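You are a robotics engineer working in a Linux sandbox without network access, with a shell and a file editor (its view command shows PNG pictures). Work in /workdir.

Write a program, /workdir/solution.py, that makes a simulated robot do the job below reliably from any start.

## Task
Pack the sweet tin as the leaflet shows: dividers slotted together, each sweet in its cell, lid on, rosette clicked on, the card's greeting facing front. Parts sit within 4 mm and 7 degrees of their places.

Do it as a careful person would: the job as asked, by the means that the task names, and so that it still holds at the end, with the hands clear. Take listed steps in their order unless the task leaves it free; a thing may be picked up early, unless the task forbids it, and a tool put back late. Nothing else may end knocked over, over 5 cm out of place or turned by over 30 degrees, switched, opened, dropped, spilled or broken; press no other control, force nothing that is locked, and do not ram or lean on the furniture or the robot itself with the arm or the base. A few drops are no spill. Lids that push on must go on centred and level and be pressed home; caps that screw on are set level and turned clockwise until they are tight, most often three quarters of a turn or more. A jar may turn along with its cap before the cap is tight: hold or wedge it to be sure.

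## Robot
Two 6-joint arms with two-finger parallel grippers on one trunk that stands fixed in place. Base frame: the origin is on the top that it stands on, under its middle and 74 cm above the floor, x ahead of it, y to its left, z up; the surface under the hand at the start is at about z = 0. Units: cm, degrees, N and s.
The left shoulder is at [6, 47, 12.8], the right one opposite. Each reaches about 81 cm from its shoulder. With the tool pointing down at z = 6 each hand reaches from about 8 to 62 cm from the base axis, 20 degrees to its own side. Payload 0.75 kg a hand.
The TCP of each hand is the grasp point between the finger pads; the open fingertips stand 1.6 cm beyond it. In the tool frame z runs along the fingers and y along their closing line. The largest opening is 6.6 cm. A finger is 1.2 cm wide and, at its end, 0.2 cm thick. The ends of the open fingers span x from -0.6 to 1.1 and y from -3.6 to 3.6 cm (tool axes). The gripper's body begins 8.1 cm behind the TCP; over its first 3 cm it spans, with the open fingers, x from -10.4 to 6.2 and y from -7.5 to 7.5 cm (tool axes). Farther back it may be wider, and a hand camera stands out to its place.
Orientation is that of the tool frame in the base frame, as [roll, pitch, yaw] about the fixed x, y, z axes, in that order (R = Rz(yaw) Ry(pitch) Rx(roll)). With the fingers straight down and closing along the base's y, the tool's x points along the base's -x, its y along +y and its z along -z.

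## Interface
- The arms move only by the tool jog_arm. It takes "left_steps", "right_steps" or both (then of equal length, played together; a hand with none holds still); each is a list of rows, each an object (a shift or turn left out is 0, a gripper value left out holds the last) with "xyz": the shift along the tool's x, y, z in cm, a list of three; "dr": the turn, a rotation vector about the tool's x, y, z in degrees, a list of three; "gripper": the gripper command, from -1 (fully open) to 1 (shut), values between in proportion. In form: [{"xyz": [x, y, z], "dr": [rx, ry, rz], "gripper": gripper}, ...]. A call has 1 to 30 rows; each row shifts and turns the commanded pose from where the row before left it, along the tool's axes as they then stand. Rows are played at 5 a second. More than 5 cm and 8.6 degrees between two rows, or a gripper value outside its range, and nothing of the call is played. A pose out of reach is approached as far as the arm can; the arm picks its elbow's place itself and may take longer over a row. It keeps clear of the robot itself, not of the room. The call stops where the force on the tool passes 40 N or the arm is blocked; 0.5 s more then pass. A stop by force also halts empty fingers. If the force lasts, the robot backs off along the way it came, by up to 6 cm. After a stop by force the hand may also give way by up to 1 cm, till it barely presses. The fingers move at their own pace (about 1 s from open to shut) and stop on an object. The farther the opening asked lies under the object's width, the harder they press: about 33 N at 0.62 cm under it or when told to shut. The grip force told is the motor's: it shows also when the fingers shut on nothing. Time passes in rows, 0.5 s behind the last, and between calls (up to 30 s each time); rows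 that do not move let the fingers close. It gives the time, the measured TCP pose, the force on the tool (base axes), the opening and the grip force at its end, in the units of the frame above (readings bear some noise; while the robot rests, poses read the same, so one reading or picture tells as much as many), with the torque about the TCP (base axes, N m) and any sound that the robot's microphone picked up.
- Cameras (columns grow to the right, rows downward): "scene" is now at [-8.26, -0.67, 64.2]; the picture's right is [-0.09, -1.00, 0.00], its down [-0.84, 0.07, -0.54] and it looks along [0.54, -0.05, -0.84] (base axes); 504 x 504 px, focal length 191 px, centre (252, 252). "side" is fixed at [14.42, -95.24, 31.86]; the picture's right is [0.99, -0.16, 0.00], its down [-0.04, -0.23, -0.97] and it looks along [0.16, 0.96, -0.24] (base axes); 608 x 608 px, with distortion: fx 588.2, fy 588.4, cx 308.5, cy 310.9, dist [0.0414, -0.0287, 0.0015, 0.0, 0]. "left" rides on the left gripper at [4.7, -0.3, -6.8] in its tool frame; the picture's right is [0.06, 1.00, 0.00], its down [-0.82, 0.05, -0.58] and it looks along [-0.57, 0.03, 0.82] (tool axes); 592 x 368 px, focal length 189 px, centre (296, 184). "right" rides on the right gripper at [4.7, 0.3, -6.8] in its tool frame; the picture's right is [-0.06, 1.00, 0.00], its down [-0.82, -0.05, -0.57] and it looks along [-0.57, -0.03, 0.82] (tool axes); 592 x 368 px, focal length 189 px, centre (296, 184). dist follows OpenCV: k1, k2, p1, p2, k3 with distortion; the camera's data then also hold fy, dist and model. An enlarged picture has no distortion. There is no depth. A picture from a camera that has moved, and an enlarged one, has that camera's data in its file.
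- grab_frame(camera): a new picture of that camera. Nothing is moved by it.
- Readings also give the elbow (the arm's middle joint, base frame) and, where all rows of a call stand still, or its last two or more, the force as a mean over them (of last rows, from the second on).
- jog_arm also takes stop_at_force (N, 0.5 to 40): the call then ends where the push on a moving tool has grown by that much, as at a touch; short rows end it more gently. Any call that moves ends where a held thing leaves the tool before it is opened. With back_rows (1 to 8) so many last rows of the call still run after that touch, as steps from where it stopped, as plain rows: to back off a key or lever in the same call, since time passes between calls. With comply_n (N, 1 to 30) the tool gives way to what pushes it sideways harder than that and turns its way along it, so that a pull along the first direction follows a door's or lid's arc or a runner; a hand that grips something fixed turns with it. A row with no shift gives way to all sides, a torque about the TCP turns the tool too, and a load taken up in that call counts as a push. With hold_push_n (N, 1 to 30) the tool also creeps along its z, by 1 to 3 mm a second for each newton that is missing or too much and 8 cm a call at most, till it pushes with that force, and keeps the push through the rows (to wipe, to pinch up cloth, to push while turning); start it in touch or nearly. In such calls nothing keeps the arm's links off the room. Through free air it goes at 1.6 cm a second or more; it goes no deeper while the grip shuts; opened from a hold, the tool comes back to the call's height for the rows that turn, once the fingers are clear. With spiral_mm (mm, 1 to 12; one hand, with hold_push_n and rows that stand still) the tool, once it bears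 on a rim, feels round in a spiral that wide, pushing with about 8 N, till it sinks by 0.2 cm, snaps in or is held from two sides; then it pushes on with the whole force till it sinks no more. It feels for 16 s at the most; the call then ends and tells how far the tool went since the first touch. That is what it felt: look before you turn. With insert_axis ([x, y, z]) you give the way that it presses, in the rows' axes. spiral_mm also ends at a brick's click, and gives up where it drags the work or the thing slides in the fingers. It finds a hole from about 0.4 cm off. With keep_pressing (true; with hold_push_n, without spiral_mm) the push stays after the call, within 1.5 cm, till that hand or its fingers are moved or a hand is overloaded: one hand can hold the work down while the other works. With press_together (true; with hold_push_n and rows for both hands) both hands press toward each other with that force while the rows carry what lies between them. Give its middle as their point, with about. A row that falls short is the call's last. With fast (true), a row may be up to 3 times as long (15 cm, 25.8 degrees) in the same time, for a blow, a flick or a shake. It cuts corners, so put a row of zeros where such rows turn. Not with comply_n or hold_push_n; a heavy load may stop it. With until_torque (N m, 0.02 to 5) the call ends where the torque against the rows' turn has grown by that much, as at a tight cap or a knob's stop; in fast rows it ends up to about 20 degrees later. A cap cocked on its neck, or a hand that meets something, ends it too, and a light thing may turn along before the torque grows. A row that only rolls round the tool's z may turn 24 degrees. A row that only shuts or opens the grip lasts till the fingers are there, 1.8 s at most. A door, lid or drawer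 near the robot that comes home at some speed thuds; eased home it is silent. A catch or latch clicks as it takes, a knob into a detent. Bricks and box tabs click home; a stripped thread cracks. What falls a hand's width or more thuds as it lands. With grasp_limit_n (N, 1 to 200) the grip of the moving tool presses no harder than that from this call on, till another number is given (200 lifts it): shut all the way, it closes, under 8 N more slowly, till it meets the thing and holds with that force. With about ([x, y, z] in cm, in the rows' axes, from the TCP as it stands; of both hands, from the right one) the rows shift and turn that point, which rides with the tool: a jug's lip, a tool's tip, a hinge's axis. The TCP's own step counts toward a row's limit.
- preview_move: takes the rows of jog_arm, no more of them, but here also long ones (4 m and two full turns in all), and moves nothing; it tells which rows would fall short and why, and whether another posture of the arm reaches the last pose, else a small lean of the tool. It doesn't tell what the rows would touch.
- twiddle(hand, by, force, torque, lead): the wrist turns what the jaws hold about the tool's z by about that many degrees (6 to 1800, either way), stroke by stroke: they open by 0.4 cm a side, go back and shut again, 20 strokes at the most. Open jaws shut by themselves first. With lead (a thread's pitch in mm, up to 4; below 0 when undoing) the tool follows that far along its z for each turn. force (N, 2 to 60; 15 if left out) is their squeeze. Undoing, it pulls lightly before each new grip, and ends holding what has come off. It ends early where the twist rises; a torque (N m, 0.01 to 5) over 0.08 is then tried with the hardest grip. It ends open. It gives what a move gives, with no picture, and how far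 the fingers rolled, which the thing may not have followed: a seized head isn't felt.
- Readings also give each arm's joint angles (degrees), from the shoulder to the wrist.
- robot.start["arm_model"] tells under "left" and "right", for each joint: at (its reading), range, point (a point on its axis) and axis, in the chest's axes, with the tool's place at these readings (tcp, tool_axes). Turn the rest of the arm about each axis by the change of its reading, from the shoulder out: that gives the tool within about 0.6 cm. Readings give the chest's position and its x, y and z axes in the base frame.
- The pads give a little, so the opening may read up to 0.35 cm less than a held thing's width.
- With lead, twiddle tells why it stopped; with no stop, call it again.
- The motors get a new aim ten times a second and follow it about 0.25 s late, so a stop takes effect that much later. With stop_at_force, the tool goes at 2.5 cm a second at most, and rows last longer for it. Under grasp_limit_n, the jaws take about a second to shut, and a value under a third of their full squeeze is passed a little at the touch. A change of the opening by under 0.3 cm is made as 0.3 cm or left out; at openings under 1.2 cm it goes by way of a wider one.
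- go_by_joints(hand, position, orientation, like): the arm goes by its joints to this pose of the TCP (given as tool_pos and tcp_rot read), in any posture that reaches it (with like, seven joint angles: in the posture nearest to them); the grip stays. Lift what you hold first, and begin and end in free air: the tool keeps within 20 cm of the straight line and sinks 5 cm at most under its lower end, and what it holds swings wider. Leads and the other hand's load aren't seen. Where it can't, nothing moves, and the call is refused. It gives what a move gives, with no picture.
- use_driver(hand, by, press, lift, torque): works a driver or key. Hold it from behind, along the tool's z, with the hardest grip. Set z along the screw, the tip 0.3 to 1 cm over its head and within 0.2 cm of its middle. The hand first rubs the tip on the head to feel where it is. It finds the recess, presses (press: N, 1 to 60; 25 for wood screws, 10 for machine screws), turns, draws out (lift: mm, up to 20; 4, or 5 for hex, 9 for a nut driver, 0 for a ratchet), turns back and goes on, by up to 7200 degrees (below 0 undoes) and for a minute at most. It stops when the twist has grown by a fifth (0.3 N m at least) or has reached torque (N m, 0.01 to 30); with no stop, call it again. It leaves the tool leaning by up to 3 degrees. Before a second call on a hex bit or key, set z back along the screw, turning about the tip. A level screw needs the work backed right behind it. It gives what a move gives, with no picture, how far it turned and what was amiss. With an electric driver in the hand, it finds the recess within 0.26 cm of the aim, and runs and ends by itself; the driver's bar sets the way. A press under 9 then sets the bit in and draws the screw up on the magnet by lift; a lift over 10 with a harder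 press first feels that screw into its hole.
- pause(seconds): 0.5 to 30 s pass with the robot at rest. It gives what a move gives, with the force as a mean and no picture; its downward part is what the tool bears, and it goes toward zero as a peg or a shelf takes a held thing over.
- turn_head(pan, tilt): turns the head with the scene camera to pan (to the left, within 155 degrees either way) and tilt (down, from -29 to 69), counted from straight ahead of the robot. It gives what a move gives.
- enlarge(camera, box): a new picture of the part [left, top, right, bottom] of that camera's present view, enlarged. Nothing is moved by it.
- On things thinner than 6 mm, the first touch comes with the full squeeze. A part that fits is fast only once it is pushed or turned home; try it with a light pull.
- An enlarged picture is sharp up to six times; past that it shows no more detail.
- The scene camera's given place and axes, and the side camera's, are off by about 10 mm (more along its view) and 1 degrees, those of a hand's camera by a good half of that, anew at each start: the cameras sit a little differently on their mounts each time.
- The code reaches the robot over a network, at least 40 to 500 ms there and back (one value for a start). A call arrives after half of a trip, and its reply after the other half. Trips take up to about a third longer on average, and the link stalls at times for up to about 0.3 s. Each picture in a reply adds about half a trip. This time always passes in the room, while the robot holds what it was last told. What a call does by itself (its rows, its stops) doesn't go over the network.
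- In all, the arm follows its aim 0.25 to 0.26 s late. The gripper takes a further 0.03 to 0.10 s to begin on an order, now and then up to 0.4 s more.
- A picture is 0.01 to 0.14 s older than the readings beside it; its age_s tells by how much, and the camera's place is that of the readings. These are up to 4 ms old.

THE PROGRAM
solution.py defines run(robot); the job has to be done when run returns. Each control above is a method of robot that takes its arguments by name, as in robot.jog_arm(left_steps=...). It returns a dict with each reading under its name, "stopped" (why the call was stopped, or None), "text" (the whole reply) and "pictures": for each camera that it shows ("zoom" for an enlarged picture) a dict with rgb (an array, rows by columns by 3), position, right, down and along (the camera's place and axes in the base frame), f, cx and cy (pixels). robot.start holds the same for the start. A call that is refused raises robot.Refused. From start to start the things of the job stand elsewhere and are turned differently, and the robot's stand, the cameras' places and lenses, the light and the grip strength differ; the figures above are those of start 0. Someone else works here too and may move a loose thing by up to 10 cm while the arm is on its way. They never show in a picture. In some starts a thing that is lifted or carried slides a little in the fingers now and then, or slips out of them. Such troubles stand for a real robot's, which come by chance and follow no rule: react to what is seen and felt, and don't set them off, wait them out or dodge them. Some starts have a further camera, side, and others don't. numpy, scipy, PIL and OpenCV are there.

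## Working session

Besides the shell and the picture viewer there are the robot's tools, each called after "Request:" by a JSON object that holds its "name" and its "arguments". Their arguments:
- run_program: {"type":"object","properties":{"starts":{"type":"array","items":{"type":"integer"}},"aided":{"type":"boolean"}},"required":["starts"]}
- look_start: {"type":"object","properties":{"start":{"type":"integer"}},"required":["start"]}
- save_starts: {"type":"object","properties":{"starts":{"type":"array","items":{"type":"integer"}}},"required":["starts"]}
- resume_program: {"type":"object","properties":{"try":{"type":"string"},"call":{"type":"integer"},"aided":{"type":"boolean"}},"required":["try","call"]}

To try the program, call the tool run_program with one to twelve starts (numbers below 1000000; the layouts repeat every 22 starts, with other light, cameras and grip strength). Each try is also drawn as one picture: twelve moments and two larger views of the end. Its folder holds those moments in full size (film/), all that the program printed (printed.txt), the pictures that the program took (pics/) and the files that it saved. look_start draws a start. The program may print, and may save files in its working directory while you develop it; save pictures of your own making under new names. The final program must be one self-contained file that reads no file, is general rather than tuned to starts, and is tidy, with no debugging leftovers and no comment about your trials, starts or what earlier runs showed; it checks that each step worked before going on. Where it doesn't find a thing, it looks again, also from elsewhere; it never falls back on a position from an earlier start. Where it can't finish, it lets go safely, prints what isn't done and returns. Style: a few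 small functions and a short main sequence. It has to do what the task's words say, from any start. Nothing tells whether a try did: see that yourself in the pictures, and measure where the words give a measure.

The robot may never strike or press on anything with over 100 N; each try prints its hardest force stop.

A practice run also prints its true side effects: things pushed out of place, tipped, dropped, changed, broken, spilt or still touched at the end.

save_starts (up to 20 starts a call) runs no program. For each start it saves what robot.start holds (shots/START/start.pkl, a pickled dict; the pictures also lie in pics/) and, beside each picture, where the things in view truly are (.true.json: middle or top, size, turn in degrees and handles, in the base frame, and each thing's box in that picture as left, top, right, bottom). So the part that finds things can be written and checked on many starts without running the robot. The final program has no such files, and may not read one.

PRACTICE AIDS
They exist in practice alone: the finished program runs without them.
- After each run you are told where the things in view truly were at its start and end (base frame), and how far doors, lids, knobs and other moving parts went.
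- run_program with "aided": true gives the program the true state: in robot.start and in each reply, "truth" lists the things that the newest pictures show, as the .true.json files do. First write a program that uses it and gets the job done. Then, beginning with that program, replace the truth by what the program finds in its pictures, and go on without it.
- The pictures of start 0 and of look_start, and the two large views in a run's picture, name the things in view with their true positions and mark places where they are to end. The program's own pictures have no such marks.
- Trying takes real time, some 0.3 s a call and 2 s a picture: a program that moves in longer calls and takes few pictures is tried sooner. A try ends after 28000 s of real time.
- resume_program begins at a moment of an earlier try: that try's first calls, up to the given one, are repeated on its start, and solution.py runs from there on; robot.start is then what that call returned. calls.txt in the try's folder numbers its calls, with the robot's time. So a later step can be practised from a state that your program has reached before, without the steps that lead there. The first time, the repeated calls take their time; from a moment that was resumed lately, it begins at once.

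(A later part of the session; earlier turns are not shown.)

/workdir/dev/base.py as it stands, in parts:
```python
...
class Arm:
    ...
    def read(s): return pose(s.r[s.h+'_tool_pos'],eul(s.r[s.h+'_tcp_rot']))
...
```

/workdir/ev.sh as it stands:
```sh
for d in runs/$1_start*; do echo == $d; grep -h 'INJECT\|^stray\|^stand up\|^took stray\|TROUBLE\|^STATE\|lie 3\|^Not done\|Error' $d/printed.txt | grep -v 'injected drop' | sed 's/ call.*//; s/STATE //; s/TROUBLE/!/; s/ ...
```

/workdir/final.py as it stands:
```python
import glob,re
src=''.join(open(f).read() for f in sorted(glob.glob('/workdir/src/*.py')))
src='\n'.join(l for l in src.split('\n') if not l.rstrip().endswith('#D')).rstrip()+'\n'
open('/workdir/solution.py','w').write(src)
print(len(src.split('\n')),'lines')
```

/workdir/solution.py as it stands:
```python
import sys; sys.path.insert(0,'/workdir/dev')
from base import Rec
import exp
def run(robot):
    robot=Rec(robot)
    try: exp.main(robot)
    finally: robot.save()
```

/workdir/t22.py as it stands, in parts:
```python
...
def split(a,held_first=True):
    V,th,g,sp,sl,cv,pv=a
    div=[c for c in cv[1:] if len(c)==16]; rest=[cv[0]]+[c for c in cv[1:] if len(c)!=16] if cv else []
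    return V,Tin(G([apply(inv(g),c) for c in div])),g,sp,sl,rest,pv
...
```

Request:
{"name": "run_program", "arguments": {"starts": [157,179,155,156,139,140,141,142]}}

```text
start 157: the program ran to its end; ended at 1898 s after 1041 calls; force stops 0; side effects: none; picture: runs/054_start157/film.png
truly, at the start (base frame, cm): sweet tin middle [40.2, 1.2, 2.3], turned 3.0 degrees; long divider middle [47.8, 30.5, 1.6], turned -90.0 degrees; long divider middle [51.3, 30.5, 1.6], turned -90.0 degrees; short divider middle [25.3, -23.0, 1.6], turned -90.0 degrees; short divider middle [28.7, -23.0, 1.6], turned -90.0 degrees; short divider middle [32.1, -23.0, 1.6], turned -90.0 degrees; carrot barfi middle [33.7, 39.1, 2.1], turned 152.0 degrees; pista peda middle [18.9, 41.8, 1.7], turned -71.0 degrees; coconut laddoo middle [26.8, 20.0, 2.1], turned 98.0 degrees; carrot barfi middle [12.7, 32.5, 1.7], turned -79.0 degrees; besan laddoo middle [19.0, 35.2, 1.7], turned 119.0 degrees; carrot barfi middle [40.8, 41.0, 2.1], turned 51.0 degrees; besan laddoo middle [32.8, 25.6, 2.1], turned 0.0 degrees; pista peda middle [16.8, 25.3, 1.7], turned 147.0 degrees; coconut laddoo middle [33.8, 20.0, 2.1], turned 4.0 degrees; besan laddoo middle [40.8, 34.0, 2.1], turned 98.0 degrees
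truly, at the end (base frame, cm): sweet tin middle [22.0, -0.3, 2.3], turned 0.0 degrees; long divider middle [21.9, 2.5, 1.8], turned 0.0 degrees; long divider middle [21.9, -3.0, 1.8], turned 0.0 degrees; short divider middle [16.5, -0.3, 1.8], turned -90.0 degrees; short divider middle [27.4, -0.3, 1.8], turned -90.0 degrees; short divider middle [21.9, -0.3, 1.8], turned -90.0 degrees; carrot barfi middle [13.7, 5.2, 2.3], turned 123.0 degrees; pista peda middle [24.6, -5.7, 2.3], turned -11.0 degrees; coconut laddoo middle [13.7, -5.8, 2.3], turned -171.0 degrees; carrot barfi middle [19.2, -0.4, 2.3], turned -63.0 degrees; besan laddoo middle [19.2, -5.9, 2.3], turned 107.0 degrees; carrot barfi middle [30.2, 5.2, 2.3], turned -68.0 degrees; besan laddoo middle [24.7, -0.3, 2.3], turned 1.0 degrees; pista peda middle [30.2, -0.2, 2.3], turned -152.0 degrees; coconut laddoo middle [24.6, 5.3, 2.3], turned -10.0 degrees; besan laddoo middle [13.6, -0.2, 2.3], turned 84.0 degrees
nspect card 1.15 [0.86 0.87] [ 0.03 -0.05  0.04  0.37 -0.23 -0.02]
STATE s20 call 1039 time 1889.9
-----------------------------------------------------------------------------------------------------------------------------------------------------------------------------------------------------------------------------------------------------------------------------------------------------------------------------------------------------------------------------------------------------------------------------------------------------------------------------------------------------------------------------------------------------------------------------------------------------------------------------------------------------------------------------------------------------------------------------------------------------------------------------------------------------------------------------------------------------------------------------------------------------------------------------------------------------------------------------------------------------------------------------------------------------------------------------------------------------------------------------------------------------------------------------------------------------------------------------------------------------------------------------------------------------------------------------------------------------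-------------------------------------------------------------------------------------------------------------------------------------------------------------------------------------------------------------------------------------------------------------------------------------------------------------------------------------------------------------------------------------------------------------------------------------------------------------------------------------------------------------------------------------------------------------------------------------------------------------------------------------------------------------------------------------------------------------------------------------------------------------------------------------------------------------------------------------------------------------------------------------------------------------------------------------------------------------------------------------------------------------------------------------------------------------------------------------------------------------------------------------------

start 179: the program ran to its end; ended at 1766 s after 1113 calls; force stops 0; side effects: none; picture: runs/054_start179/film.png
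truly, at the start (base frame, cm): sweet tin middle [40.2, 1.3, 2.3], turned 3.0 degrees; long divider middle [47.8, 30.5, 1.6], turned -90.0 degrees; long divider middle [51.3, 30.5, 1.6], turned -90.0 degrees; short divider middle [25.3, -23.0, 1.6], turned -90.0 degrees; short divider middle [28.7, -23.0, 1.6], turned -90.0 degrees; short divider middle [32.1, -23.0, 1.6], turned -90.0 degrees; carrot barfi middle [33.7, 39.1, 2.1], turned 152.0 degrees; pista peda middle [18.9, 41.8, 1.7], turned -71.0 degrees; coconut laddoo middle [26.8, 20.0, 2.1], turned 98.0 degrees; carrot barfi middle [12.7, 32.5, 1.7], turned -79.0 degrees; besan laddoo middle [19.0, 35.2, 1.7], turned 119.0 degrees; carrot barfi middle [40.8, 41.0, 2.1], turned 51.0 degrees; besan laddoo middle [32.8, 25.6, 2.1], turned 0.0 degrees; pista peda middle [16.8, 25.3, 1.7], turned 147.0 degrees; coconut laddoo middle [33.8, 20.0, 2.1], turned 4.0 degrees; besan laddoo middle [40.8, 34.0, 2.1], turned 98.0 degrees
truly, at the end (base frame, cm): sweet tin middle [22.3, 0.9, 2.3], turned 0.0 degrees; long divider middle [22.2, 3.6, 1.8], turned 0.0 degrees; long divider middle [22.2, -1.9, 1.8], turned 0.0 degrees; short divider middle [16.7, 0.8, 1.8], turned -90.0 degrees; short divider middle [27.7, 0.9, 1.8], turned -90.0 degrees; short divider middle [22.2, 0.8, 1.8], turned -90.0 degrees; carrot barfi middle [13.9, 6.4, 2.3], turned 123.0 degrees; pista peda middle [24.9, -4.6, 2.3], turned 5.0 degrees; coconut laddoo middle [13.9, -4.6, 2.3], turned -157.0 degrees; carrot barfi middle [19.4, 0.9, 2.3], turned -49.0 degrees; besan laddoo middle [19.4, -4.7, 2.3], turned 75.0 degrees; carrot barfi middle [30.6, 6.4, 2.3], turned -69.0 degrees; besan laddoo middle [14.0, 0.9, 2.3], turned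 15.0 degrees; pista peda middle [30.5, 0.9, 2.3], turned -153.0 degrees; coconut laddoo middle [24.8, 6.4, 2.3], turned -10.0 degrees; besan laddoo middle [24.9, 0.9, 2.3], turned 68.0 degrees
inspect card 1.2 [0.89 0.92] [-0.03 -0.05  0.04  0.29 -0.03  0.3 ]
STATE s20 call 1111 time 1758.8
-------------------------------------------------------------------------------------------------------------------------------------------------------------------------------------------------------------------------------------------------------------------------------------------------------------------------------------------------------------------------------------------------------------------------------------------------------------------------------------------------------------------------------------------------------------------------------------------------------------------------------------------------------------------------------------------------------------------------------------------------------------------------------------------------------------------------------------------------------------------------------------------------------------------------------------------------------------------------------------------------------------------------------------------------------------------------------------------------------------------------------------------------------------------------------------------------------------------------------------------------------------------------------------------------------------------------------------------------------------------------------------------------------------------------------------------------------------------------------------------------------------------------------------------------------------------------------------------------------------------------------------------------------------------------------------------------------------------------------------------------------------------------------------------------------------------------------------------------------------------------------------------------------------------------------------------------------------------------------------------------------------------------------------------------------------------------------------------------------------------------------------------------------------------------------------------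-----------------------------------------------------------------------------------------------------------------------------------------------------------------------------------------------------------------------------------------------------------------------------------------------------

start 155: the program ran to its end; ended at 1211 s after 931 calls; force stops 0; side effects: none; picture: runs/054_start155/film.png
truly, at the start (base frame, cm): sweet tin middle [36.3, -5.5, 2.3], turned -90.0 degrees; long divider middle [42.8, 25.5, 1.6], turned -90.0 degrees; long divider middle [46.3, 25.5, 1.6], turned -90.0 degrees; short divider middle [20.3, -28.0, 1.6], turned -90.0 degrees; short divider middle [23.7, -28.0, 1.6], turned -90.0 degrees; short divider middle [27.1, -28.0, 1.6], turned -90.0 degrees; carrot barfi middle [14.6, 28.6, 1.7], turned 41.0 degrees; pista peda middle [9.3, 18.5, 1.7], turned 176.0 degrees; coconut laddoo middle [21.8, 15.0, 2.1], turned 98.0 degrees; carrot barfi middle [22.9, 36.4, 2.1], turned -42.0 degrees; besan laddoo middle [22.4, 26.5, 2.1], turned 116.0 degrees; carrot barfi middle [35.8, 36.0, 2.1], turned 51.0 degrees; besan laddoo middle [28.8, 29.0, 2.1], turned 145.0 degrees; pista peda middle [6.3, 32.1, 1.7], turned -78.0 degrees; coconut laddoo middle [28.8, 15.0, 2.1], turned 4.0 degrees; besan laddoo middle [35.8, 29.0, 2.1], turned 98.0 degrees
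truly, at the end (base frame, cm): sweet tin middle [21.2, -2.1, 2.3], turned -91.0 degrees; long divider middle [23.9, -2.3, 1.8], turned -91.0 degrees; long divider middle [18.4, -2.2, 1.8], turned -91.0 degrees; short divider middle [21.3, 3.2, 1.8], turned 179.0 degrees; short divider middle [21.1, -7.8, 1.8], turned 179.0 degrees; short divider middle [21.1, -2.2, 1.8], turned 180.0 degrees; carrot barfi middle [26.5, -10.4, 2.3], turned -109.0 degrees; pista peda middle [26.6, 0.4, 2.3], turned -95.0 degrees; coconut laddoo middle [26.6, -5.0, 2.3], turned 127.0 degrees; carrot barfi middle [21.2, 0.4, 2.3], turned -57.0 degrees; besan laddoo middle [15.6, 0.6, 2.3], turned 131.0 degrees; carrot barfi middle [26.7, 5.9, 2.3], turned -71.0 degrees; besan laddoo middle [21.1, -5.0, 2.3], turned 145.0 degrees; pista peda middle [15.6, -5.0, 2.3], turned -18.0 degrees; coconut laddoo middle [15.8, 6.2, 2.3], turned 17.0 degrees; besan laddoo middle [21.2, 6.3, 2.3], turned 67.0 degrees
inspect card 1.21 [0.91 0.93] [ 0.02 -0.02  0.07 -2.    0.07  0.16]
STATE s20 call 929 time 1205.6
-------------------------------------------------------------------------------------------------------------------------------------------------------------------------------------------------------------------------------------------------------------------------------------------------------------------------------------------------------------------------------------------------------------------------------------------------------------------------------------------------------------------------------------------------------------------------------------------------------------------------------------------------------------------------------------------------------------------------------------------------------------------------------------------------------------------------------------------------------------------------------------------------------------------------------------------------------------------------------------------------------------------------------------------------------------------------------------------------------------------------------------------------------------------------------------------------------------------------------------------------------------------------------------------------------------------------------------------------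-----------------------------------------------------------------------------------------------------------------------------------------------------------------------------------------------------------------------------------------------------------------------------------------------------------------------------------------------------------------------------------------------------------------------------------------------------------------------------------------------------------------------------------------------------------------------------------------------------------------------------------------------------------------------------------------------------------------------------------------------------------------------------------------------------------------------------------------------------------------------------------------------------------------------------------------------------------------------------------------------------------------------------------------------------------------------------------------------------------------------------------------------

start 156: the program ran to its end; ended at 1649 s after 990 calls; force stops 0; side effects: none; picture: runs/054_start156/film.png
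truly, at the start (base frame, cm): sweet tin middle [43.6, -5.3, 2.3], turned -90.0 degrees; long divider middle [47.8, 25.5, 1.6], turned -90.0 degrees; long divider middle [51.3, 25.5, 1.6], turned -90.0 degrees; short divider middle [25.3, -28.0, 1.6], turned -90.0 degrees; short divider middle [28.7, -28.0, 1.6], turned -90.0 degrees; short divider middle [32.1, -28.0, 1.6], turned -90.0 degrees; carrot barfi middle [33.3, 38.2, 2.1], turned 66.0 degrees; pista peda middle [14.8, 17.6, 1.7], turned -32.0 degrees; coconut laddoo middle [26.8, 15.0, 2.1], turned 98.0 degrees; carrot barfi middle [20.3, 31.1, 1.7], turned -178.0 degrees; besan laddoo middle [26.1, 31.1, 2.1], turned 99.0 degrees; carrot barfi middle [40.8, 36.0, 2.1], turned 51.0 degrees; besan laddoo middle [33.8, 29.0, 2.1], turned 145.0 degrees; pista peda middle [33.8, 22.0, 2.1], turned -121.0 degrees; coconut laddoo middle [33.8, 15.0, 2.1], turned 4.0 degrees; besan laddoo middle [40.8, 29.0, 2.1], turned 98.0 degrees
truly, at the end (base frame, cm): sweet tin middle [20.8, -1.9, 2.3], turned -90.0 degrees; long divider middle [23.6, -2.0, 1.8], turned -90.0 degrees; long divider middle [18.1, -1.9, 1.8], turned -90.0 degrees; short divider middle [20.8, 3.6, 1.8], turned 180.0 degrees; short divider middle [20.9, -7.5, 1.8], turned 180.0 degrees; short divider middle [20.9, -2.0, 1.8], turned -180.0 degrees; carrot barfi middle [26.3, -10.1, 2.3], turned -143.0 degrees; pista peda middle [26.4, 0.9, 2.3], turned 43.0 degrees; coconut laddoo middle [26.4, -4.7, 2.3], turned 129.0 degrees; carrot barfi middle [20.9, 0.9, 2.3], turned -178.0 degrees; besan laddoo middle [15.2, 1.0, 2.3], turned 115.0 degrees; carrot barfi middle [26.3, 6.4, 2.3], turned -70.0 degrees; besan laddoo middle [20.8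, -4.7, 2.3], turned 130.0 degrees; pista peda middle [20.8, -10.1, 2.3], turned 59.0 degrees; coconut laddoo middle [15.4, 6.4, 2.3], turned 34.0 degrees; besan laddoo middle [20.8, 6.5, 2.3], turned 67.0 degrees
inspect card 1.23 [0.93 0.93] [-0.02 -0.05  0.06  0.38  0.03  0.04]
STATE s20 call 988 time 1641.9
-----------------------------------------------------------------------------------------------------------------------------------------------------------------------------------------------------------------------------------------------------------------------------------------------------------------------------------------------------------------------------------------------------------------------------------------------------------------------------------------------------------------------------------------------------------------------------------------------------------------------------------------------------------------------------------------------------------------------------------------------------------------------------------------------------------------------------------------------------------------------------------------------------------------------------------------------------------------------------------------------------------------------------------------------------------------------------------------------------------------------------------------------------------------------------------------------------------------------------------------------------------------------------------------------------------------------------------------------------------------------------------------------------------------------------------------------------------------------------------------------------------------------------------------------------------------------------------------------------------------------------------------------------------------------------------------------------------------------------------------------------------------------------------------------------------------------------------------------------------------------------------------------------------------------------------------------------------------------------------------------------------------------------------------------------------------------------------------------------------------------------------------------------------------------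-------------------------------------------------------------------------------------------------------------------------------------------------------------------------------------------------------------------------------------------------------------------------------------------------------------------------

start 139: the program ran to its end; ended at 1636 s after 988 calls; force stops 0; side effects: none; picture: runs/054_start139/film.png
truly, at the start (base frame, cm): sweet tin middle [37.0, -2.5, 2.3], turned -91.0 degrees; long divider middle [42.8, 25.5, 1.6], turned -90.0 degrees; long divider middle [46.3, 25.5, 1.6], turned -90.0 degrees; short divider middle [20.3, -28.0, 1.6], turned -90.0 degrees; short divider middle [23.7, -28.0, 1.6], turned -90.0 degrees; short divider middle [27.1, -28.0, 1.6], turned -90.0 degrees; carrot barfi middle [9.9, 30.8, 1.7], turned -36.0 degrees; pista peda middle [21.8, 22.0, 2.1], turned 4.0 degrees; coconut laddoo middle [21.8, 15.0, 2.1], turned 98.0 degrees; carrot barfi middle [15.4, 23.7, 1.7], turned 101.0 degrees; besan laddoo middle [24.8, 31.0, 2.1], turned -8.0 degrees; carrot barfi middle [35.8, 36.0, 2.1], turned 51.0 degrees; besan laddoo middle [26.2, 37.1, 2.1], turned -172.0 degrees; pista peda middle [28.8, 22.0, 2.1], turned -121.0 degrees; coconut laddoo middle [28.8, 15.0, 2.1], turned 4.0 degrees; besan laddoo middle [35.8, 29.0, 2.1], turned 98.0 degrees
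truly, at the end (base frame, cm): sweet tin middle [19.6, -2.1, 2.3], turned -90.0 degrees; long divider middle [22.3, -2.2, 1.8], turned -90.0 degrees; long divider middle [16.8, -2.2, 1.8], turned -90.0 degrees; short divider middle [19.6, 3.3, 1.8], turned 179.0 degrees; short divider middle [19.6, -7.8, 1.8], turned 180.0 degrees; short divider middle [19.6, -2.3, 1.8], turned 180.0 degrees; carrot barfi middle [25.0, 6.2, 2.3], turned -96.0 degrees; pista peda middle [25.2, 0.4, 2.3], turned 64.0 degrees; coconut laddoo middle [14.1, 6.1, 2.3], turned 112.0 degrees; carrot barfi middle [19.7, 0.5, 2.3], turned 117.0 degrees; besan laddoo middle [14.0, 0.6, 2.3], turned 6.0 degrees; carrot barfi middle [25.0, -10.5, 2.3], turned -159.0 degrees; besan laddoo middle [19.5, 6.3, 2.3], turned 158.0 degrees; pista peda middle [19.5, -10.2, 2.3], turned 56.0 degrees; coconut laddoo middle [14.0, -10.3, 2.3], turned 108.0 degrees; besan laddoo middle [19.5, -4.8, 2.3], turned 79.0 degrees

inspect card 1.2 [0.92 0.91] [ 0.03  0.01  0.06  0.32 -0.2   0.02]
STATE s20 call 986 time 1628.8
--------------------------------------------------------------------------------------------------------------------------------------------------------------------------------------------------------------------------------------------------------------------------------------------------------------------------------------------------------------------------------------------------------------------------------------------------------------------------------------------------------------------------------------------------------------------------------------------------------------------------------------------------------------------------------------------------------------------------------------------------------------------------------------------------------------------------------------------------------------------------------------------------------------------------------------------------------------------------------------------------------------------------------------------------------------------------------------------------------------------------------------------------------------------------------------------------------------------------------------------------------------------------------------------------------------------------------------------------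----------------------------------------------------------------------------------------------------------------------------------------------------------------------------------------------------------------------------------------------------------------------------------------------------------------------------------------------------------------------------------------------------------------------------------------------------------------------------------------------------------------------------------------------------------------------------------------------------------------------------------------------------------------------------------------------------------------------------------------------------------------------------------------------------------------------------------------------------------------------------------------------------------------------------------------------------------------------------------------------------------------------------------------------------------------------------------------------------------------------------------------------

start 140: the program ran to its end; ended at 1367 s after 998 calls; force stops 0; side effects: none; picture: runs/054_start140/film.png
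truly, at the start (base frame, cm): sweet tin middle [42.7, 1.1, 2.3], turned -91.0 degrees; long divider middle [47.8, 30.5, 1.6], turned -90.0 degrees; long divider middle [51.3, 30.5, 1.6], turned -90.0 degrees; short divider middle [25.3, -23.0, 1.6], turned -90.0 degrees; short divider middle [28.7, -23.0, 1.6], turned -90.0 degrees; short divider middle [32.1, -23.0, 1.6], turned -90.0 degrees; carrot barfi middle [29.3, 40.6, 2.1], turned -20.0 degrees; pista peda middle [24.7, 29.8, 2.1], turned -33.0 degrees; coconut laddoo middle [26.8, 20.0, 2.1], turned 98.0 degrees; carrot barfi middle [12.1, 35.4, 1.7], turned -92.0 degrees; besan laddoo middle [14.5, 26.8, 1.7], turned 36.0 degrees; carrot barfi middle [40.8, 41.0, 2.1], turned 51.0 degrees; besan laddoo middle [33.8, 34.0, 2.1], turned 145.0 degrees; pista peda middle [33.8, 27.0, 2.1], turned -121.0 degrees; coconut laddoo middle [33.8, 20.0, 2.1], turned 4.0 degrees; besan laddoo middle [40.8, 34.0, 2.1], turned 98.0 degrees
truly, at the end (base frame, cm): sweet tin middle [17.4, 0.2, 2.3], turned -89.0 degrees; long divider middle [20.2, 0.2, 1.8], turned -89.0 degrees; long divider middle [14.7, 0.1, 1.8], turned -90.0 degrees; short divider middle [17.4, 5.7, 1.8], turned -180.0 degrees; short divider middle [17.5, -5.4, 1.8], turned -179.0 degrees; short divider middle [17.4, 0.1, 1.8], turned -179.0 degrees; carrot barfi middle [22.8, 8.6, 2.3], turned -139.0 degrees; pista peda middle [11.9, -2.7, 2.3], turned -18.0 degrees; coconut laddoo middle [11.8, 8.4, 2.3], turned 99.0 degrees; carrot barfi middle [17.5, 3.0, 2.3], turned -76.0 degrees; besan laddoo middle [17.4, 8.4, 2.3], turned 37.0 degrees; carrot barfi middle [23.0, -8.0, 2.3], turned -158.0 degrees; besan laddoo middle [11.9, 3.0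, 2.3], turned 145.0 degrees; pista peda middle [17.6, -8.3, 2.3], turned -150.0 degrees; coconut laddoo middle [23.0, -2.6, 2.3], turned 50.0 degrees; besan laddoo middle [17.4, -2.5, 2.3], turned 69.0 degrees
inspect card 1.11 [0.83 0.85] [ 0.06  0.02  0.07  0.26 -0.02 -0.21]
STATE s20 call 996 time 1360.9
--------------------------------------------------------------------------------------------------------------------------------------------------------------------------------------------------------------------------------------------------------------------------------------------------------------------------------------------------------------------------------------------------------------------------------------------------------------------------------------------------------------------------------------------------------------------------------------------------------------------------------------------------------------------------------------------------------------------------------------------------------------------------------------------------------------------------------------------------------------------------------------------------------------------------------------------------------------------------------------------------------------------------------------------------------------------------------------------------------------------------------------------------------------------------------------------------------------------------------------------------------------------------------------------------------------------------------------------------------------------------------------------------------------------------------------------------------------------------------------------------------------------------------------------------------------------------------------------------------------------------------------------------------------------------------------------------------------------------------------------------------------------------------------------------------------------------------------------------------------------------------------------------------------------------------------------------------------------------------------------------------------------------------------------------------------------------------------------------------------------------------------------------------------------------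----------------------------------------------------------------------------------------------------------------------------------------------------------------------------------------------------------------------------------------------------------------------------------------------------------------------

start 141: the program ran to its end; ended at 1486 s after 1019 calls; force stops 0; side effects: none; picture: runs/054_start141/film.png
truly, at the start (base frame, cm): sweet tin middle [37.0, -2.7, 2.3], turned -89.0 degrees; long divider middle [42.8, 25.5, 1.6], turned -90.0 degrees; long divider middle [46.3, 25.5, 1.6], turned -90.0 degrees; short divider middle [20.3, -28.0, 1.6], turned -90.0 degrees; short divider middle [23.7, -28.0, 1.6], turned -90.0 degrees; short divider middle [27.1, -28.0, 1.6], turned -90.0 degrees; carrot barfi middle [9.8, 34.0, 1.7], turned -23.0 degrees; pista peda middle [28.7, 21.3, 2.1], turned -40.0 degrees; coconut laddoo middle [21.8, 15.0, 2.1], turned 98.0 degrees; carrot barfi middle [9.4, 21.4, 1.7], turned 88.0 degrees; besan laddoo middle [22.2, 27.6, 2.1], turned 7.0 degrees; carrot barfi middle [35.8, 36.0, 2.1], turned 51.0 degrees; besan laddoo middle [28.2, 36.4, 2.1], turned -22.0 degrees; pista peda middle [20.7, 36.7, 2.1], turned -27.0 degrees; coconut laddoo middle [28.8, 15.0, 2.1], turned 4.0 degrees; besan laddoo middle [35.8, 29.0, 2.1], turned 98.0 degrees
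truly, at the end (base frame, cm): sweet tin middle [19.8, -2.4, 2.3], turned -90.0 degrees; long divider middle [22.5, -2.5, 1.8], turned -90.0 degrees; long divider middle [17.0, -2.5, 1.8], turned -90.0 degrees; short divider middle [19.7, 3.1, 1.8], turned -180.0 degrees; short divider middle [19.8, -8.0, 1.8], turned -180.0 degrees; short divider middle [19.8, -2.5, 1.8], turned -179.0 degrees; carrot barfi middle [19.9, 0.3, 2.3], turned 7.0 degrees; pista peda middle [25.3, 0.3, 2.3], turned 5.0 degrees; coconut laddoo middle [14.4, 5.8, 2.3], turned 107.0 degrees; carrot barfi middle [25.4, -10.6, 2.3], turned -61.0 degrees; besan laddoo middle [14.2, 0.3, 2.3], turned 22.0 degrees; carrot barfi middle [25.2, 5.9, 2.3], turned -69.0 degrees; besan laddoo middle [19.9, -5.1, 2.3], turned -36.0 degrees; pista peda middle [19.9, -10.6, 2.3], turned 138.0 degrees; coconut laddoo middle [14.4, -10.6, 2.3], turned 76.0 degrees; besan laddoo middle [19.7, 5.9, 2.3], turned 68.0 degrees
nspect card 1.19 [0.87 0.93] [-0.06 -0.    0.06  0.31 -0.04  0.68]
STATE s20 call 1017 time 1479.9
--------------------------------------------------------------------------------------------------------------------------------------------------------------------------------------------------------------------------------------------------------------------------------------------------------------------------------------------------------------------------------------------------------------------------------------------------------------------------------------------------------------------------------------------------------------------------------------------------------------------------------------------------------------------------------------------------------------------------------------------------------------------------------------------------------------------------------------------------------------------------------------------------------------------------------------------------------------------------------------------------------------------------------------------------------------------------------------------------------------------------------------------------------------------------------------------------------------------------------------------------------------------------------------------------------------------------------------------------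----------------------------------------------------------------------------------------------------------------------------------------------------------------------------------------------------------------------------------------------------------------------------------------------------------------------------------------------------------------------------------------------------------------------------------------------------------------------------------------------------------------------------------------------------------------------------------------------------------------------------------------------------------------------------------------------------------------------------------------------------------------------------------------------------------------------------------------------------------------------------------------------------------------------------------------------------------------------------------------------------------------------------------------------------------------------------------------------------------------------------------------------

start 142: the program ran to its end; ended at 1660 s after 1059 calls; force stops 0; side effects: none; picture: runs/054_start142/film.png
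truly, at the start (base frame, cm): sweet tin middle [36.7, -3.9, 2.3], turned -88.0 degrees; long divider middle [42.8, 25.5, 1.6], turned -90.0 degrees; long divider middle [46.3, 25.5, 1.6], turned -90.0 degrees; short divider middle [20.3, -28.0, 1.6], turned -90.0 degrees; short divider middle [23.7, -28.0, 1.6], turned -90.0 degrees; short divider middle [27.1, -28.0, 1.6], turned -90.0 degrees; carrot barfi middle [21.8, 36.0, 2.1], turned -90.0 degrees; pista peda middle [21.8, 22.0, 2.1], turned 4.0 degrees; coconut laddoo middle [21.8, 15.0, 2.1], turned 98.0 degrees; carrot barfi middle [28.8, 36.0, 2.1], turned -168.0 degrees; besan laddoo middle [28.2, 24.3, 2.1], turned -10.0 degrees; carrot barfi middle [35.8, 36.0, 2.1], turned 51.0 degrees; besan laddoo middle [8.9, 19.3, 1.7], turned -162.0 degrees; pista peda middle [8.8, 33.3, 1.7], turned -41.0 degrees; coconut laddoo middle [28.8, 15.0, 2.1], turned 4.0 degrees; besan laddoo middle [35.8, 29.0, 2.1], turned 98.0 degrees
truly, at the end (base frame, cm): sweet tin middle [20.4, -2.1, 2.3], turned -90.0 degrees; long divider middle [23.2, -2.1, 1.8], turned -89.0 degrees; long divider middle [17.7, -2.2, 1.8], turned -89.0 degrees; short divider middle [20.3, 3.4, 1.8], turned -179.0 degrees; short divider middle [20.4, -7.6, 1.8], turned -179.0 degrees; short divider middle [20.5, -2.2, 1.8], turned -179.0 degrees; carrot barfi middle [26.0, -10.3, 2.3], turned 98.0 degrees; pista peda middle [25.8, 0.8, 2.3], turned 64.0 degrees; coconut laddoo middle [14.8, 6.1, 2.3], turned 113.0 degrees; carrot barfi middle [25.6, 6.3, 2.3], turned 87.0 degrees; besan laddoo middle [20.3, 6.2, 2.3], turned -25.0 degrees; carrot barfi middle [20.4, 0.6, 2.3], turned 16.0 degrees; besan laddoo middle [14.9, 0.5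, 2.3], turned -102.0 degrees; pista peda middle [15.0, -5.0, 2.3], turned 4.0 degrees; coconut laddoo middle [15.0, -10.3, 2.3], turned 109.0 degrees; besan laddoo middle [20.4, -4.7, 2.3], turned 83.0 degrees
nspect card 1.21 [0.92 0.9 ] [-0.   -0.06  0.05  0.39  0.05  0.4 ]
STATE s20 call 1057 time 1653.1
--------------------------------------------------------------------------------------------------------------------------------------------------------------------------------------------------------------------------------------------------------------------------------------------------------------------------------------------------------------------------------------------------------------------------------------------------------------------------------------------------------------------------------------------------------------------------------------------------------------------------------------------------------------------------------------------------------------------------------------------------------------------------------------------------------------------------------------------------------------------------------------------------------------------------------------------------------------------------------------------------------------------------------------------------------------------------------------------------------------------------------------------------------------------------------------------------------------------------------------------------------------------------------------------------------------------------------------------------------------------------------------------------------------------------------------------------------------------------------------------------------------------------------------------------------------------------------------------------------------------------------------------------------------------------------------------------------------------------------------------------------------------------------------------------------------------------------------------------------------------------------------------------------------------------------------------------------------------------------------------------------------------------------------------------------------------------------------------------------------------------------------------------------------------------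----------------------------------------------------------------------------------------------------------------------------------------------------------------------------------------------------------------------------------------------------------------------------------------------------------------------
```

```bash
cd /workdir; bash ev.sh 054 900; for f in runs/054_*/printed.txt; do echo $f; grep -h "^inspect \(lid\|rosette\|card\)\|^short " $f | cut -c1-120; done
```

```text
== runs/054_start139
! the tin is not where it was|s0|s1|s2|s3|s4|s5|s6|s7|s8|! stopped in row 7 the held thing left the tool|s9|s10|s11|! stopped in row 8 the held thing left the tool|s12|s13|s14|s15|s16|s17|s18|s19|s20|

== runs/054_start140
s0|s1|s2|s3|s4|s5|s6|s7|s8|s9|s10|s11|s12|s13|s14|s15|s16|s17|s18|s19|s20|

== runs/054_start141
s0|s1|s2|s3|s4|s5|s6|s7|s8|s9|s10|s11|s12|s13|s14|s15|! stopped in row 6 the held thing left the tool|s16|! stopped in row 7 the held thing left the tool|s17|s18|s19|s20|

== runs/054_start142
s0|s1|s2|s3|s4|s5|! the R is not where it was|s6|! stopped in row 6 the held thing left the tool|s7|s8|s9|s10|s11|s12|s13|s14|s15|s16|s17|s18|s19|s20|

== runs/054_start155
s0|s1|s2|s3|s4|s5|s6|s7|s8|s9|s10|s11|s12|s13|s14|s15|s16|s17|s18|s19|s20|

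== runs/054_start156
s0|s1|s2|s3|s4|s5|s6|s7|s8|s9|s10|s11|s12|s13|s14|s15|s16|s17|s18|s19|s20|

== runs/054_start157
s0|s1|s2|s3|s4|s5|s6|s7|s8|s9|s10|s11|s12|s13|s14|s15|s16|s17|s18|s19|s20|

== runs/054_start179
s0|s1|s2|s3|s4|s5|s6|s7|s8|s9|s10|s11|s12|s13|s14|s15|s16| #300|stray W 3 [29.87 -4.78 2.46] 10.0 5.0|s17|s18|s19|s20|

runs/054_start139/printed.txt
inspect lid 0.94 [0.87 0.88] [-0.12  0.09  0.06 -0.55 -0.67 -0.19]
inspect rosette 0.98 [0.95 0.97] [-0.    0.06  0.06  0.   -0.    0.  ]
inspect card 1.2 [0.92 0.91] [ 0.03  0.01  0.06  0.32 -0.2   0.02]
runs/054_start140/printed.txt
short 0.71
inspect lid 0.9 [0.88 0.79] [-0.18  0.09  0.15 -0.13 -1.03 -0.23]
inspect rosette 0.99 [0.98 0.96] [-0.05  0.09  0.08  0.   -0.   -0.  ]
inspect card 1.11 [0.83 0.85] [ 0.06  0.02  0.07  0.26 -0.02 -0.21]
runs/054_start141/printed.txt
inspect lid 0.9 [0.9  0.79] [-0.21  0.04  0.16 -0.81 -0.8  -0.26]
inspect rosette 0.98 [0.98 0.95] [-0.    0.04  0.09  0.   -0.   -0.  ]
inspect card 1.19 [0.87 0.93] [-0.06 -0.    0.06  0.31 -0.04  0.68]
runs/054_start142/printed.txt
short 0.5
inspect lid 0.94 [0.88 0.89] [-0.09  0.05  0.06 -0.36 -0.59 -0.06]
inspect rosette 0.96 [0.98 0.92] [ 0.05  0.    0.06  0.   -0.   -0.  ]
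inspect card 1.21 [0.92 0.9 ] [-0.   -0.06  0.05  0.39  0.05  0.4 ]
runs/054_start155/printed.txt
inspect lid 0.82 [0.79 0.73] [-0.2   0.06 -0.    0.07 -0.78 -0.  ]
inspect rosette 0.99 [0.98 0.97] [ 0.    0.05  0.02 -0.   -0.    0.  ]
inspect card 1.21 [0.91 0.93] [ 0.02 -0.02  0.07 -2.    0.07  0.16]
runs/054_start156/printed.txt
inspect lid 0.92 [0.87 0.84] [-0.23  0.14  0.1  -0.42 -0.35 -0.31]
inspect rosette 0.96 [0.95 0.95] [-0.01  0.01  0.09  0.   -0.    0.  ]
inspect card 1.23 [0.93 0.93] [-0.02 -0.05  0.06  0.38  0.03  0.04]
runs/054_start157/printed.txt
inspect lid 0.9 [0.94 0.76] [-0.02  0.16  0.05 -0.76 -0.04  0.04]
inspect rosette 0.83 [0.96 0.72] [ 0.06  0.06  0.12 -0.   -0.    0.  ]
inspect card 1.15 [0.86 0.87] [ 0.03 -0.05  0.04  0.37 -0.23 -0.02]
runs/054_start179/printed.txt
inspect lid 0.96 [0.95 0.87] [ 0.03  0.18  0.1  -0.8   0.23  0.17]
inspect rosette 0.79 [0.97 0.66] [ 0.03 -0.03  0.03 -0.   -0.   -0.  ]
inspect card 1.2 [0.89 0.92] [-0.03 -0.05  0.04  0.29 -0.03  0.3 ]
```

```bash
cd /workdir; grep -l "truly" runs/054_start142/* 2>/dev/null; python - <<'E'
import glob,numpy as np,re
M=[]
for f in sorted(glob.glob('runs/05[234]_*/printed.txt')):
    for l in open(f):
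        if l.startswith('inspect') and ('barfi' in l or 'laddoo' in l or 'peda' in l):
            d=np.array(l.split('[')[-1].split(']')[0].split(),float); M.append(np.hypot(*d[:2]))
M=np.array(M); print(len(M),np.histogram(M,[0,.05,.1,.15,.2,.25,.3,.33,.4,.6,2])[0])
E
grep -h "^inspect \(car\|bes\|pis\|coc\)\|^recheck\|^plan \(car\|bes\|pis\|coc\)" runs/054_start142/printed.txt | cut -c1-170
```

```text
289 [ 72 138  50  25   4   0   0   0   0   0]
plan carrot barfi left 5.75 [ 21.48  36.65   0.3   -0.    -0.   -30.  ] [  25.3     6.65    0.6    -0.     -0.   -134.54] [ 0. 20.  0.]
plan carrot barfi left 5.75 [ 28.12  36.29   0.29  -0.    -0.   -30.  ] [  25.25    6.72    0.6    -0.     -0.   -134.44] [ 0. 20.  0.]
inspect carrot barfi 0.92 [0.97 0.86] [ 0.06 -0.18 -0.15 -0.   -0.    0.  ]
plan carrot barfi left 5.99 [ 25.31  30.67   0.24  -0.    -0.   -45.  ] [ 25.59  -9.8    0.6    0.     0.   135.87] [ 0. 20.  0.]
plan carrot barfi left 5.98 [ 25.99  28.24   0.26   0.     0.   -45.  ] [ 25.41  -9.77   0.6    0.     0.   135.59] [ 0. 20.  0.]
inspect carrot barfi 0.93 [0.95 0.88] [ 0.01 -0.   -0.02  0.   -0.    0.  ]
plan carrot barfi left 5.29 [ 35.01  36.22   0.26  -0.     0.   -15.  ] [ 19.81   1.2    0.6    0.     0.   -44.54] [ 0. -0.  0.]
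inspect carrot barfi 0.98 [0.96 0.95] [-0.01  0.01 -0.13 -0.   -0.   -0.  ]
plan besan laddoo left 5.34 [ 27.66  24.57   0.2    0.    -0.   -45.  ] [ 19.76   6.67   0.6    0.     0.   -59.52] [ 0. -0.  0.]
inspect besan laddoo 0.9 [0.9  0.87] [ 0.    0.01 -0.04  0.   -0.   -0.  ]
plan besan laddoo left 5.46 [ 35.1   29.34   0.26   0.     0.   -30.  ] [ 19.88  -4.28   0.6    0.     0.   -44.69] [  0. -10.   0.]
inspect besan laddoo 0.91 [0.94 0.87] [-0.1   0.09 -0.11  0.    0.   -0.  ]
plan besan laddoo left 5.46 [  8.32  19.84  -0.09  -0.    -0.   -90.  ] [ 14.3    1.11   0.6    0.     0.   -29.5 ] [ 0. -0.  0.]
inspect besan laddoo 0.87 [0.83 0.87] [ 0.04 -0.01 -0.15 -0.   -0.    0.  ]
plan pista peda left 5.51 [ 21.29  22.57   0.06   0.    -0.   -60.  ] [25.29  1.2   0.6   0.    0.    0.51] [ 0. -0.  0.]
inspect pista peda 0.99 [0.96 0.97] [-0.13  0.14 -0.14 -0.   -0.   -0.  ]
plan pista peda left 5.97 [ 35.14  22.43   0.18  -0.    -0.   -45.  ] [ 19.89  -9.9    0.6    0.     0.   135.25] [ 0. 20.  0.]
inspect pista peda 0.95 [0.96 0.91] [ 0.06 -0.05  0.08  0.   -0.    0.  ]
plan pista peda left 5.65 [  8.16  33.6    0.09   0.     0.   -75.  ] [ 14.47  -4.3    0.6    0.     0.   -29.43] [ 0. -0.  0.]
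inspect pista peda 0.94 [0.96 0.9 ] [ 0.04  0.04 -0.07 -0.   -0.   -0.  ]
plan coconut laddoo left 5.61 [ 37.43  13.09   0.22   0.     0.   -45.  ] [ 25.37  -4.34   0.6    0.     0.   -29.65] [  0. -10.   0.]
inspect coconut laddoo 0.83 [0.96 0.77] [-0.08 -0.04 -0.12 -0.    0.    0.  ]
plan coconut laddoo left 5.65 [ 21.48  15.66  -0.14  -0.     0.   -60.  ] [ 14.29   6.67   0.6    0.     0.   -44.73] [ 0. 20.  0.]
inspect coconut laddoo 0.79 [0.84 0.71] [-0.06 -0.07 -0.2  -0.    0.    0.  ]
plan coconut laddoo left 5.91 [ 28.37  15.56   0.06  -0.     0.   -60.  ] [14.28 -9.86  0.6   0.    0.   44.89] [ 0. 20.  0.]
inspect coconut laddoo 0.75 [0.78 0.7 ] [ 0.03  0.03 -0.18  0.   -0.   -0.  ]
recheck carrot barfi True [ 0.14 -0.23 -0.01]
recheck carrot barfi True [ 0.1   0.01 -0.01]
recheck carrot barfi True [-0.04 -0.03 -0.  ]
recheck besan laddoo True [-0.08  0.01  0.  ]
recheck besan laddoo True [-0.13  0.05 -0.  ]
recheck besan laddoo True [-0.   -0.06  0.  ]
recheck pista peda True [-0.19  0.11 -0.01]
recheck pista peda True [ 0.1  -0.13 -0.01]
recheck pista peda True [ 0.03  0.   -0.01]
recheck coconut laddoo True [-0.14 -0.09 -0.01]
recheck coconut laddoo True [-0.09 -0.02 -0.01]
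recheck coconut laddoo True [0.04 0.07 0.  ]
plan card right 9.99 [ 20.08 -42.85   0.56  -0.    -0.   -90.52] [ 26.06  -1.5    4.8    0.     0.   -89.47] [  -0.   -0. -180.]
inspect card 1.21 [0.92 0.9 ] [-0.   -0.06  0.05  0.39  0.05  0.4 ]
```

```bash
cd /workdir; grep -n "" runs/054_start179/printed.txt | sed -n '/STATE s16/,/STATE s17/p' | cut -c1-170 | head -70
```

```text
367:STATE s16 call 808 time 1257.2
368:plan coconut laddoo left 6.06 [ 42.3   17.27   0.43   0.     0.   -15.  ] [ 30.04  -5.01   0.6    0.     0.   135.44] [ 0. 20.  0.]
369:  #255 coconut laddoo q0.86 w0.76 n238 d [ 0.03  0.05 -0.02 -0.    0.    0.  ]
370:  #256 coconut laddoo q0.91 w0.83 n256 d [ 0.03  0.    0.02 -0.    0.   -0.  ]
371:  #257 coconut laddoo q0.91 w0.84 n270 d [ 0.01  0.04  0.06 -0.    0.   -0.  ]
372:took coconut laddoo 3.47 [-0.03 -0.07 -0.05 -0.06  0.17 -0.06]
373:  #258 tin q0.82 w0.68 n233 d [ 0.07 -0.08  0.09 -0.25 -1.42  0.48]
374:  #259 coconut laddoo q0.83 w0.79 n250 d [ 0.04  0.05  0.06 -0.    0.   -0.  ]
375:stage 0 miss [ 0.25  0.14  1.43  1.1  -1.19 -0.29] held [  0.48   0.05  -3.52  -0.07 -20.17  -0.04]
376:  #260 tin q0.78 w0.73 n210 d [-0.1  -0.05  0.13 -0.59 -0.43  0.1 ]
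377:  #261 coconut laddoo q0.83 w0.74 n246 d [-0.    0.01  0.    0.    0.   -0.  ]
378:stage 0 miss [ 0.11 -0.09 -0.07 -0.89  0.22  0.18] held [  0.47   0.06  -3.52  -0.07 -20.17  -0.04]
379:  #262 tin q0.75 w0.62 n189 d [-0.    0.02  0.06  0.15 -0.51 -0.14]
380:  #263 coconut laddoo q0.76 w0.72 n214 d [ 0.   -0.   -0.01 -0.    0.    0.  ]
381:stage 1 miss [0.   0.08 0.13 0.69 0.49 0.22] held [  0.48   0.06  -3.53  -0.07 -20.17  -0.04]
382:down [ 0.08 -0.01  0.04 -0.03 -0.15  0.11] [0.3, 4.8, -2.7]
383:  #264 tin q0.79 w0.74 n254 d [ 0.02 -0.02  0.13 -0.59 -0.53  0.02]
384:  #265 coconut laddoo q0.49 w0.42 n247 d [-0.05 -0.01 -0.1   0.    0.   -0.  ]
385:inspect coconut laddoo 0.49 [0.42 0.52] [-0.05 -0.01 -0.1   0.    0.   -0.  ]
386:  #270 scene coconut laddoo q0.55 n45 [ 25.1  -37.56   0.45   0.  ]
387:  #280 scene coconut laddoo q0.55 n45 [ 25.1  -37.56   0.45   0.  ]
388:  #293 lie 6 6.2
389:  #294 lie 6 6.6
390:  #295 lie 6 0.7
391:  #296 lie 6 0.8
392:  #297 lie 6 0.6
393:  #298 lie 6 0.9
394:  #299 lie 6 0.8
395:patches [28.2 -4.6  5.7] 13 6.2; [29.8 -4.8  3. ] 9 6.6;
396:  #300 lie 3 5.0
397:stray coconut laddoo 3 [29.87 -4.78  2.46] 10.0 [ 0.1  -0.13  0.99] 5.0
398:plan coconut laddoo right 6.54 [ 29.87  -4.78   0.6    0.     0.   135.  ] [ 30.07  -5.08   0.6    0.     0.   135.9 ] [ 0. 10.  0.]
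399:  #301 coconut laddoo q0.71 w0.63 n288 d [-0.25  0.06  0.01 -0.   -0.   -0.  ]
400:  #302 coconut laddoo q0.82 w0.69 n262 d [-0.01 -0.03  0.06 -0.    0.   -0.  ]
401:  #303 coconut laddoo q0.75 w0.67 n240 d [-0.02 -0.02  0.    0.    0.   -0.  ]
402:took coconut laddoo 3.47 [-0.01  0.06  0.05 -0.22  0.07 -0.1 ]
403:  #304 tin q0.68 w0.51 n216 d [ 0.12  0.17 -0.05 -0.46 -0.3  -0.67]
404:  #305 coconut laddoo q0.92 w0.86 n248 d [ 0.02 -0.02  0.02  0.    0.   -0.  ]
405:stage 0 miss [ 0.01  0.25  1.47  0.   -0.47  0.39] held [  0.06  -0.02  -3.59  -0.23 -10.07  -0.08]
406:  #306 tin q0.72 w0.59 n199 d [-0.05 -0.05  0.05 -0.56 -0.39  0.08]
407:  #307 coconut laddoo q0.88 w0.81 n235 d [-0. -0.  0.  0.  0. -0.]
408:stage 0 miss [ 0.02  0.02 -0.14  0.09 -0.17  0.09] held [  0.06  -0.02  -3.59  -0.23 -10.07  -0.08]
409:  #308 tin q0.73 w0.56 n195 d [-0.06 -0.08  0.12 -1.07 -0.19  0.26]
410:  #309 coconut laddoo q0.91 w0.87 n233 d [ 0.  0. -0.  0.  0. -0.]
411:stage 1 miss [-0.   -0.05 -0.08 -0.54 -0.12 -0.22] held [  0.06  -0.02  -3.6   -0.23 -10.07  -0.08]
412:down [ 0.    0.1   0.1   0.03 -0.08 -0.18] [-0.4, 0.2, -0.3]
413:  #310 tin q0.74 w0.52 n263 d [ 0.07  0.11 -0.   -0.59 -0.19 -0.35]
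414:  #311 coconut laddoo q0.73 w0.60 n279 d [-0.    0.21 -0.04  0.   -0.   -0.  ]
415:inspect coconut laddoo 0.73 [0.86 0.6 ] [-0.    0.21 -0.04  0.   -0.   -0.  ]
416:STATE s17 call 899 time 1416.2
```

```bash
cd /workdir; rm -rf src_054; cp -r src src_054; python final.py; grep -n "print(\|#D\|open(\|pickle\|import " solution.py; grep -n "#" solution.py | grep -v "^[0-9]*:# ---"; awk 'length>130' solution.py | wc -l; awk '{ if (length>m) m=length } END {print m}' solution.py; python -c "import ast;ast.parse(open('solution.py').read())"; head -12 solution.py; python - <<'E'
import ast,re
src=open('/workdir/solution.py').read(); t=ast.parse(src)
names=set()
for n in ast.walk(t):
    if isinstance(n,(ast.FunctionDef,ast.ClassDef)): names.add(n.name)
    if isinstance(n,ast.Name) and isinstance(n.ctx,ast.Store): names.add(n.id)
    if isinstance(n,ast.Attribute) and isinstance(n.ctx,ast.Store): names.add(n.attr)
    if isinstance(n,ast.arg): names.add(n.arg)
print([n for n in names if len(re.findall(r'\b'+n+r'\b',src))<2])
# unused args / locals per function
for f in ast.walk(t):
    if isinstance(f,ast.FunctionDef):
        loads={n.id for n in ast.walk(f) if isinstance(n,ast.Name) and isinstance(n.ctx,ast.Load)}
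        st={n.id for n in ast.walk(f) if isinstance(n,ast.Name) and isinstance(n.ctx,ast.Store)}|{a.arg for a in f.args.args}
        u=st-loads-{'_','self'}
        if u: print(f.name,u)
print(sorted([(f.end_lineno-f.lineno+1,f.name) for f in ast.walk(t) if isinstance(f,ast.FunctionDef)])[::-1][:12])
E
```

```text
1692 lines
1:from contextlib import suppress
2:from itertools import product
4:import cv2
5:import numpy as np
6:from scipy.spatial.transform import Rotation
524:        inside, around = thing.footprint(apply(pose(rz=-yaw), grid))
636:    def footprint(self, points):
738:    def footprint(self, points):
819:    def footprint(self, points):
904:    def footprint(self, points):
1688:        print('Not done, as %s: %s' % (trouble, ', '.join(thing.name for thing, _ in remaining(bench))))
3
138
from contextlib import suppress
from itertools import product

import cv2
import numpy as np
from scipy.spatial.transform import Rotation

inv, norm = np.linalg.inv, np.linalg.norm


class Trouble(Exception):
    """A step did not work out."""
['ON_TABLE']
shows {'eye'}
stands {'views', 'T'}
parts {'eye'}
shows {'eye'}
shows {'eye'}
parts {'eye'}
parts {'eye'}
shows {'eye'}
shows {'eye'}
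parts {'eye'}
shows {'eye'}
parts {'eye'}
[(30, 'take'), (30, 'outline'), (29, 'plan'), (28, 'lie'), (24, '__init__'), (23, 'stand_up'), (23, 'search'), (23, 'find_stray'), (21, 'move'), (21, 'calibrate'), (20, 'play'), (19, 'sources')]
```

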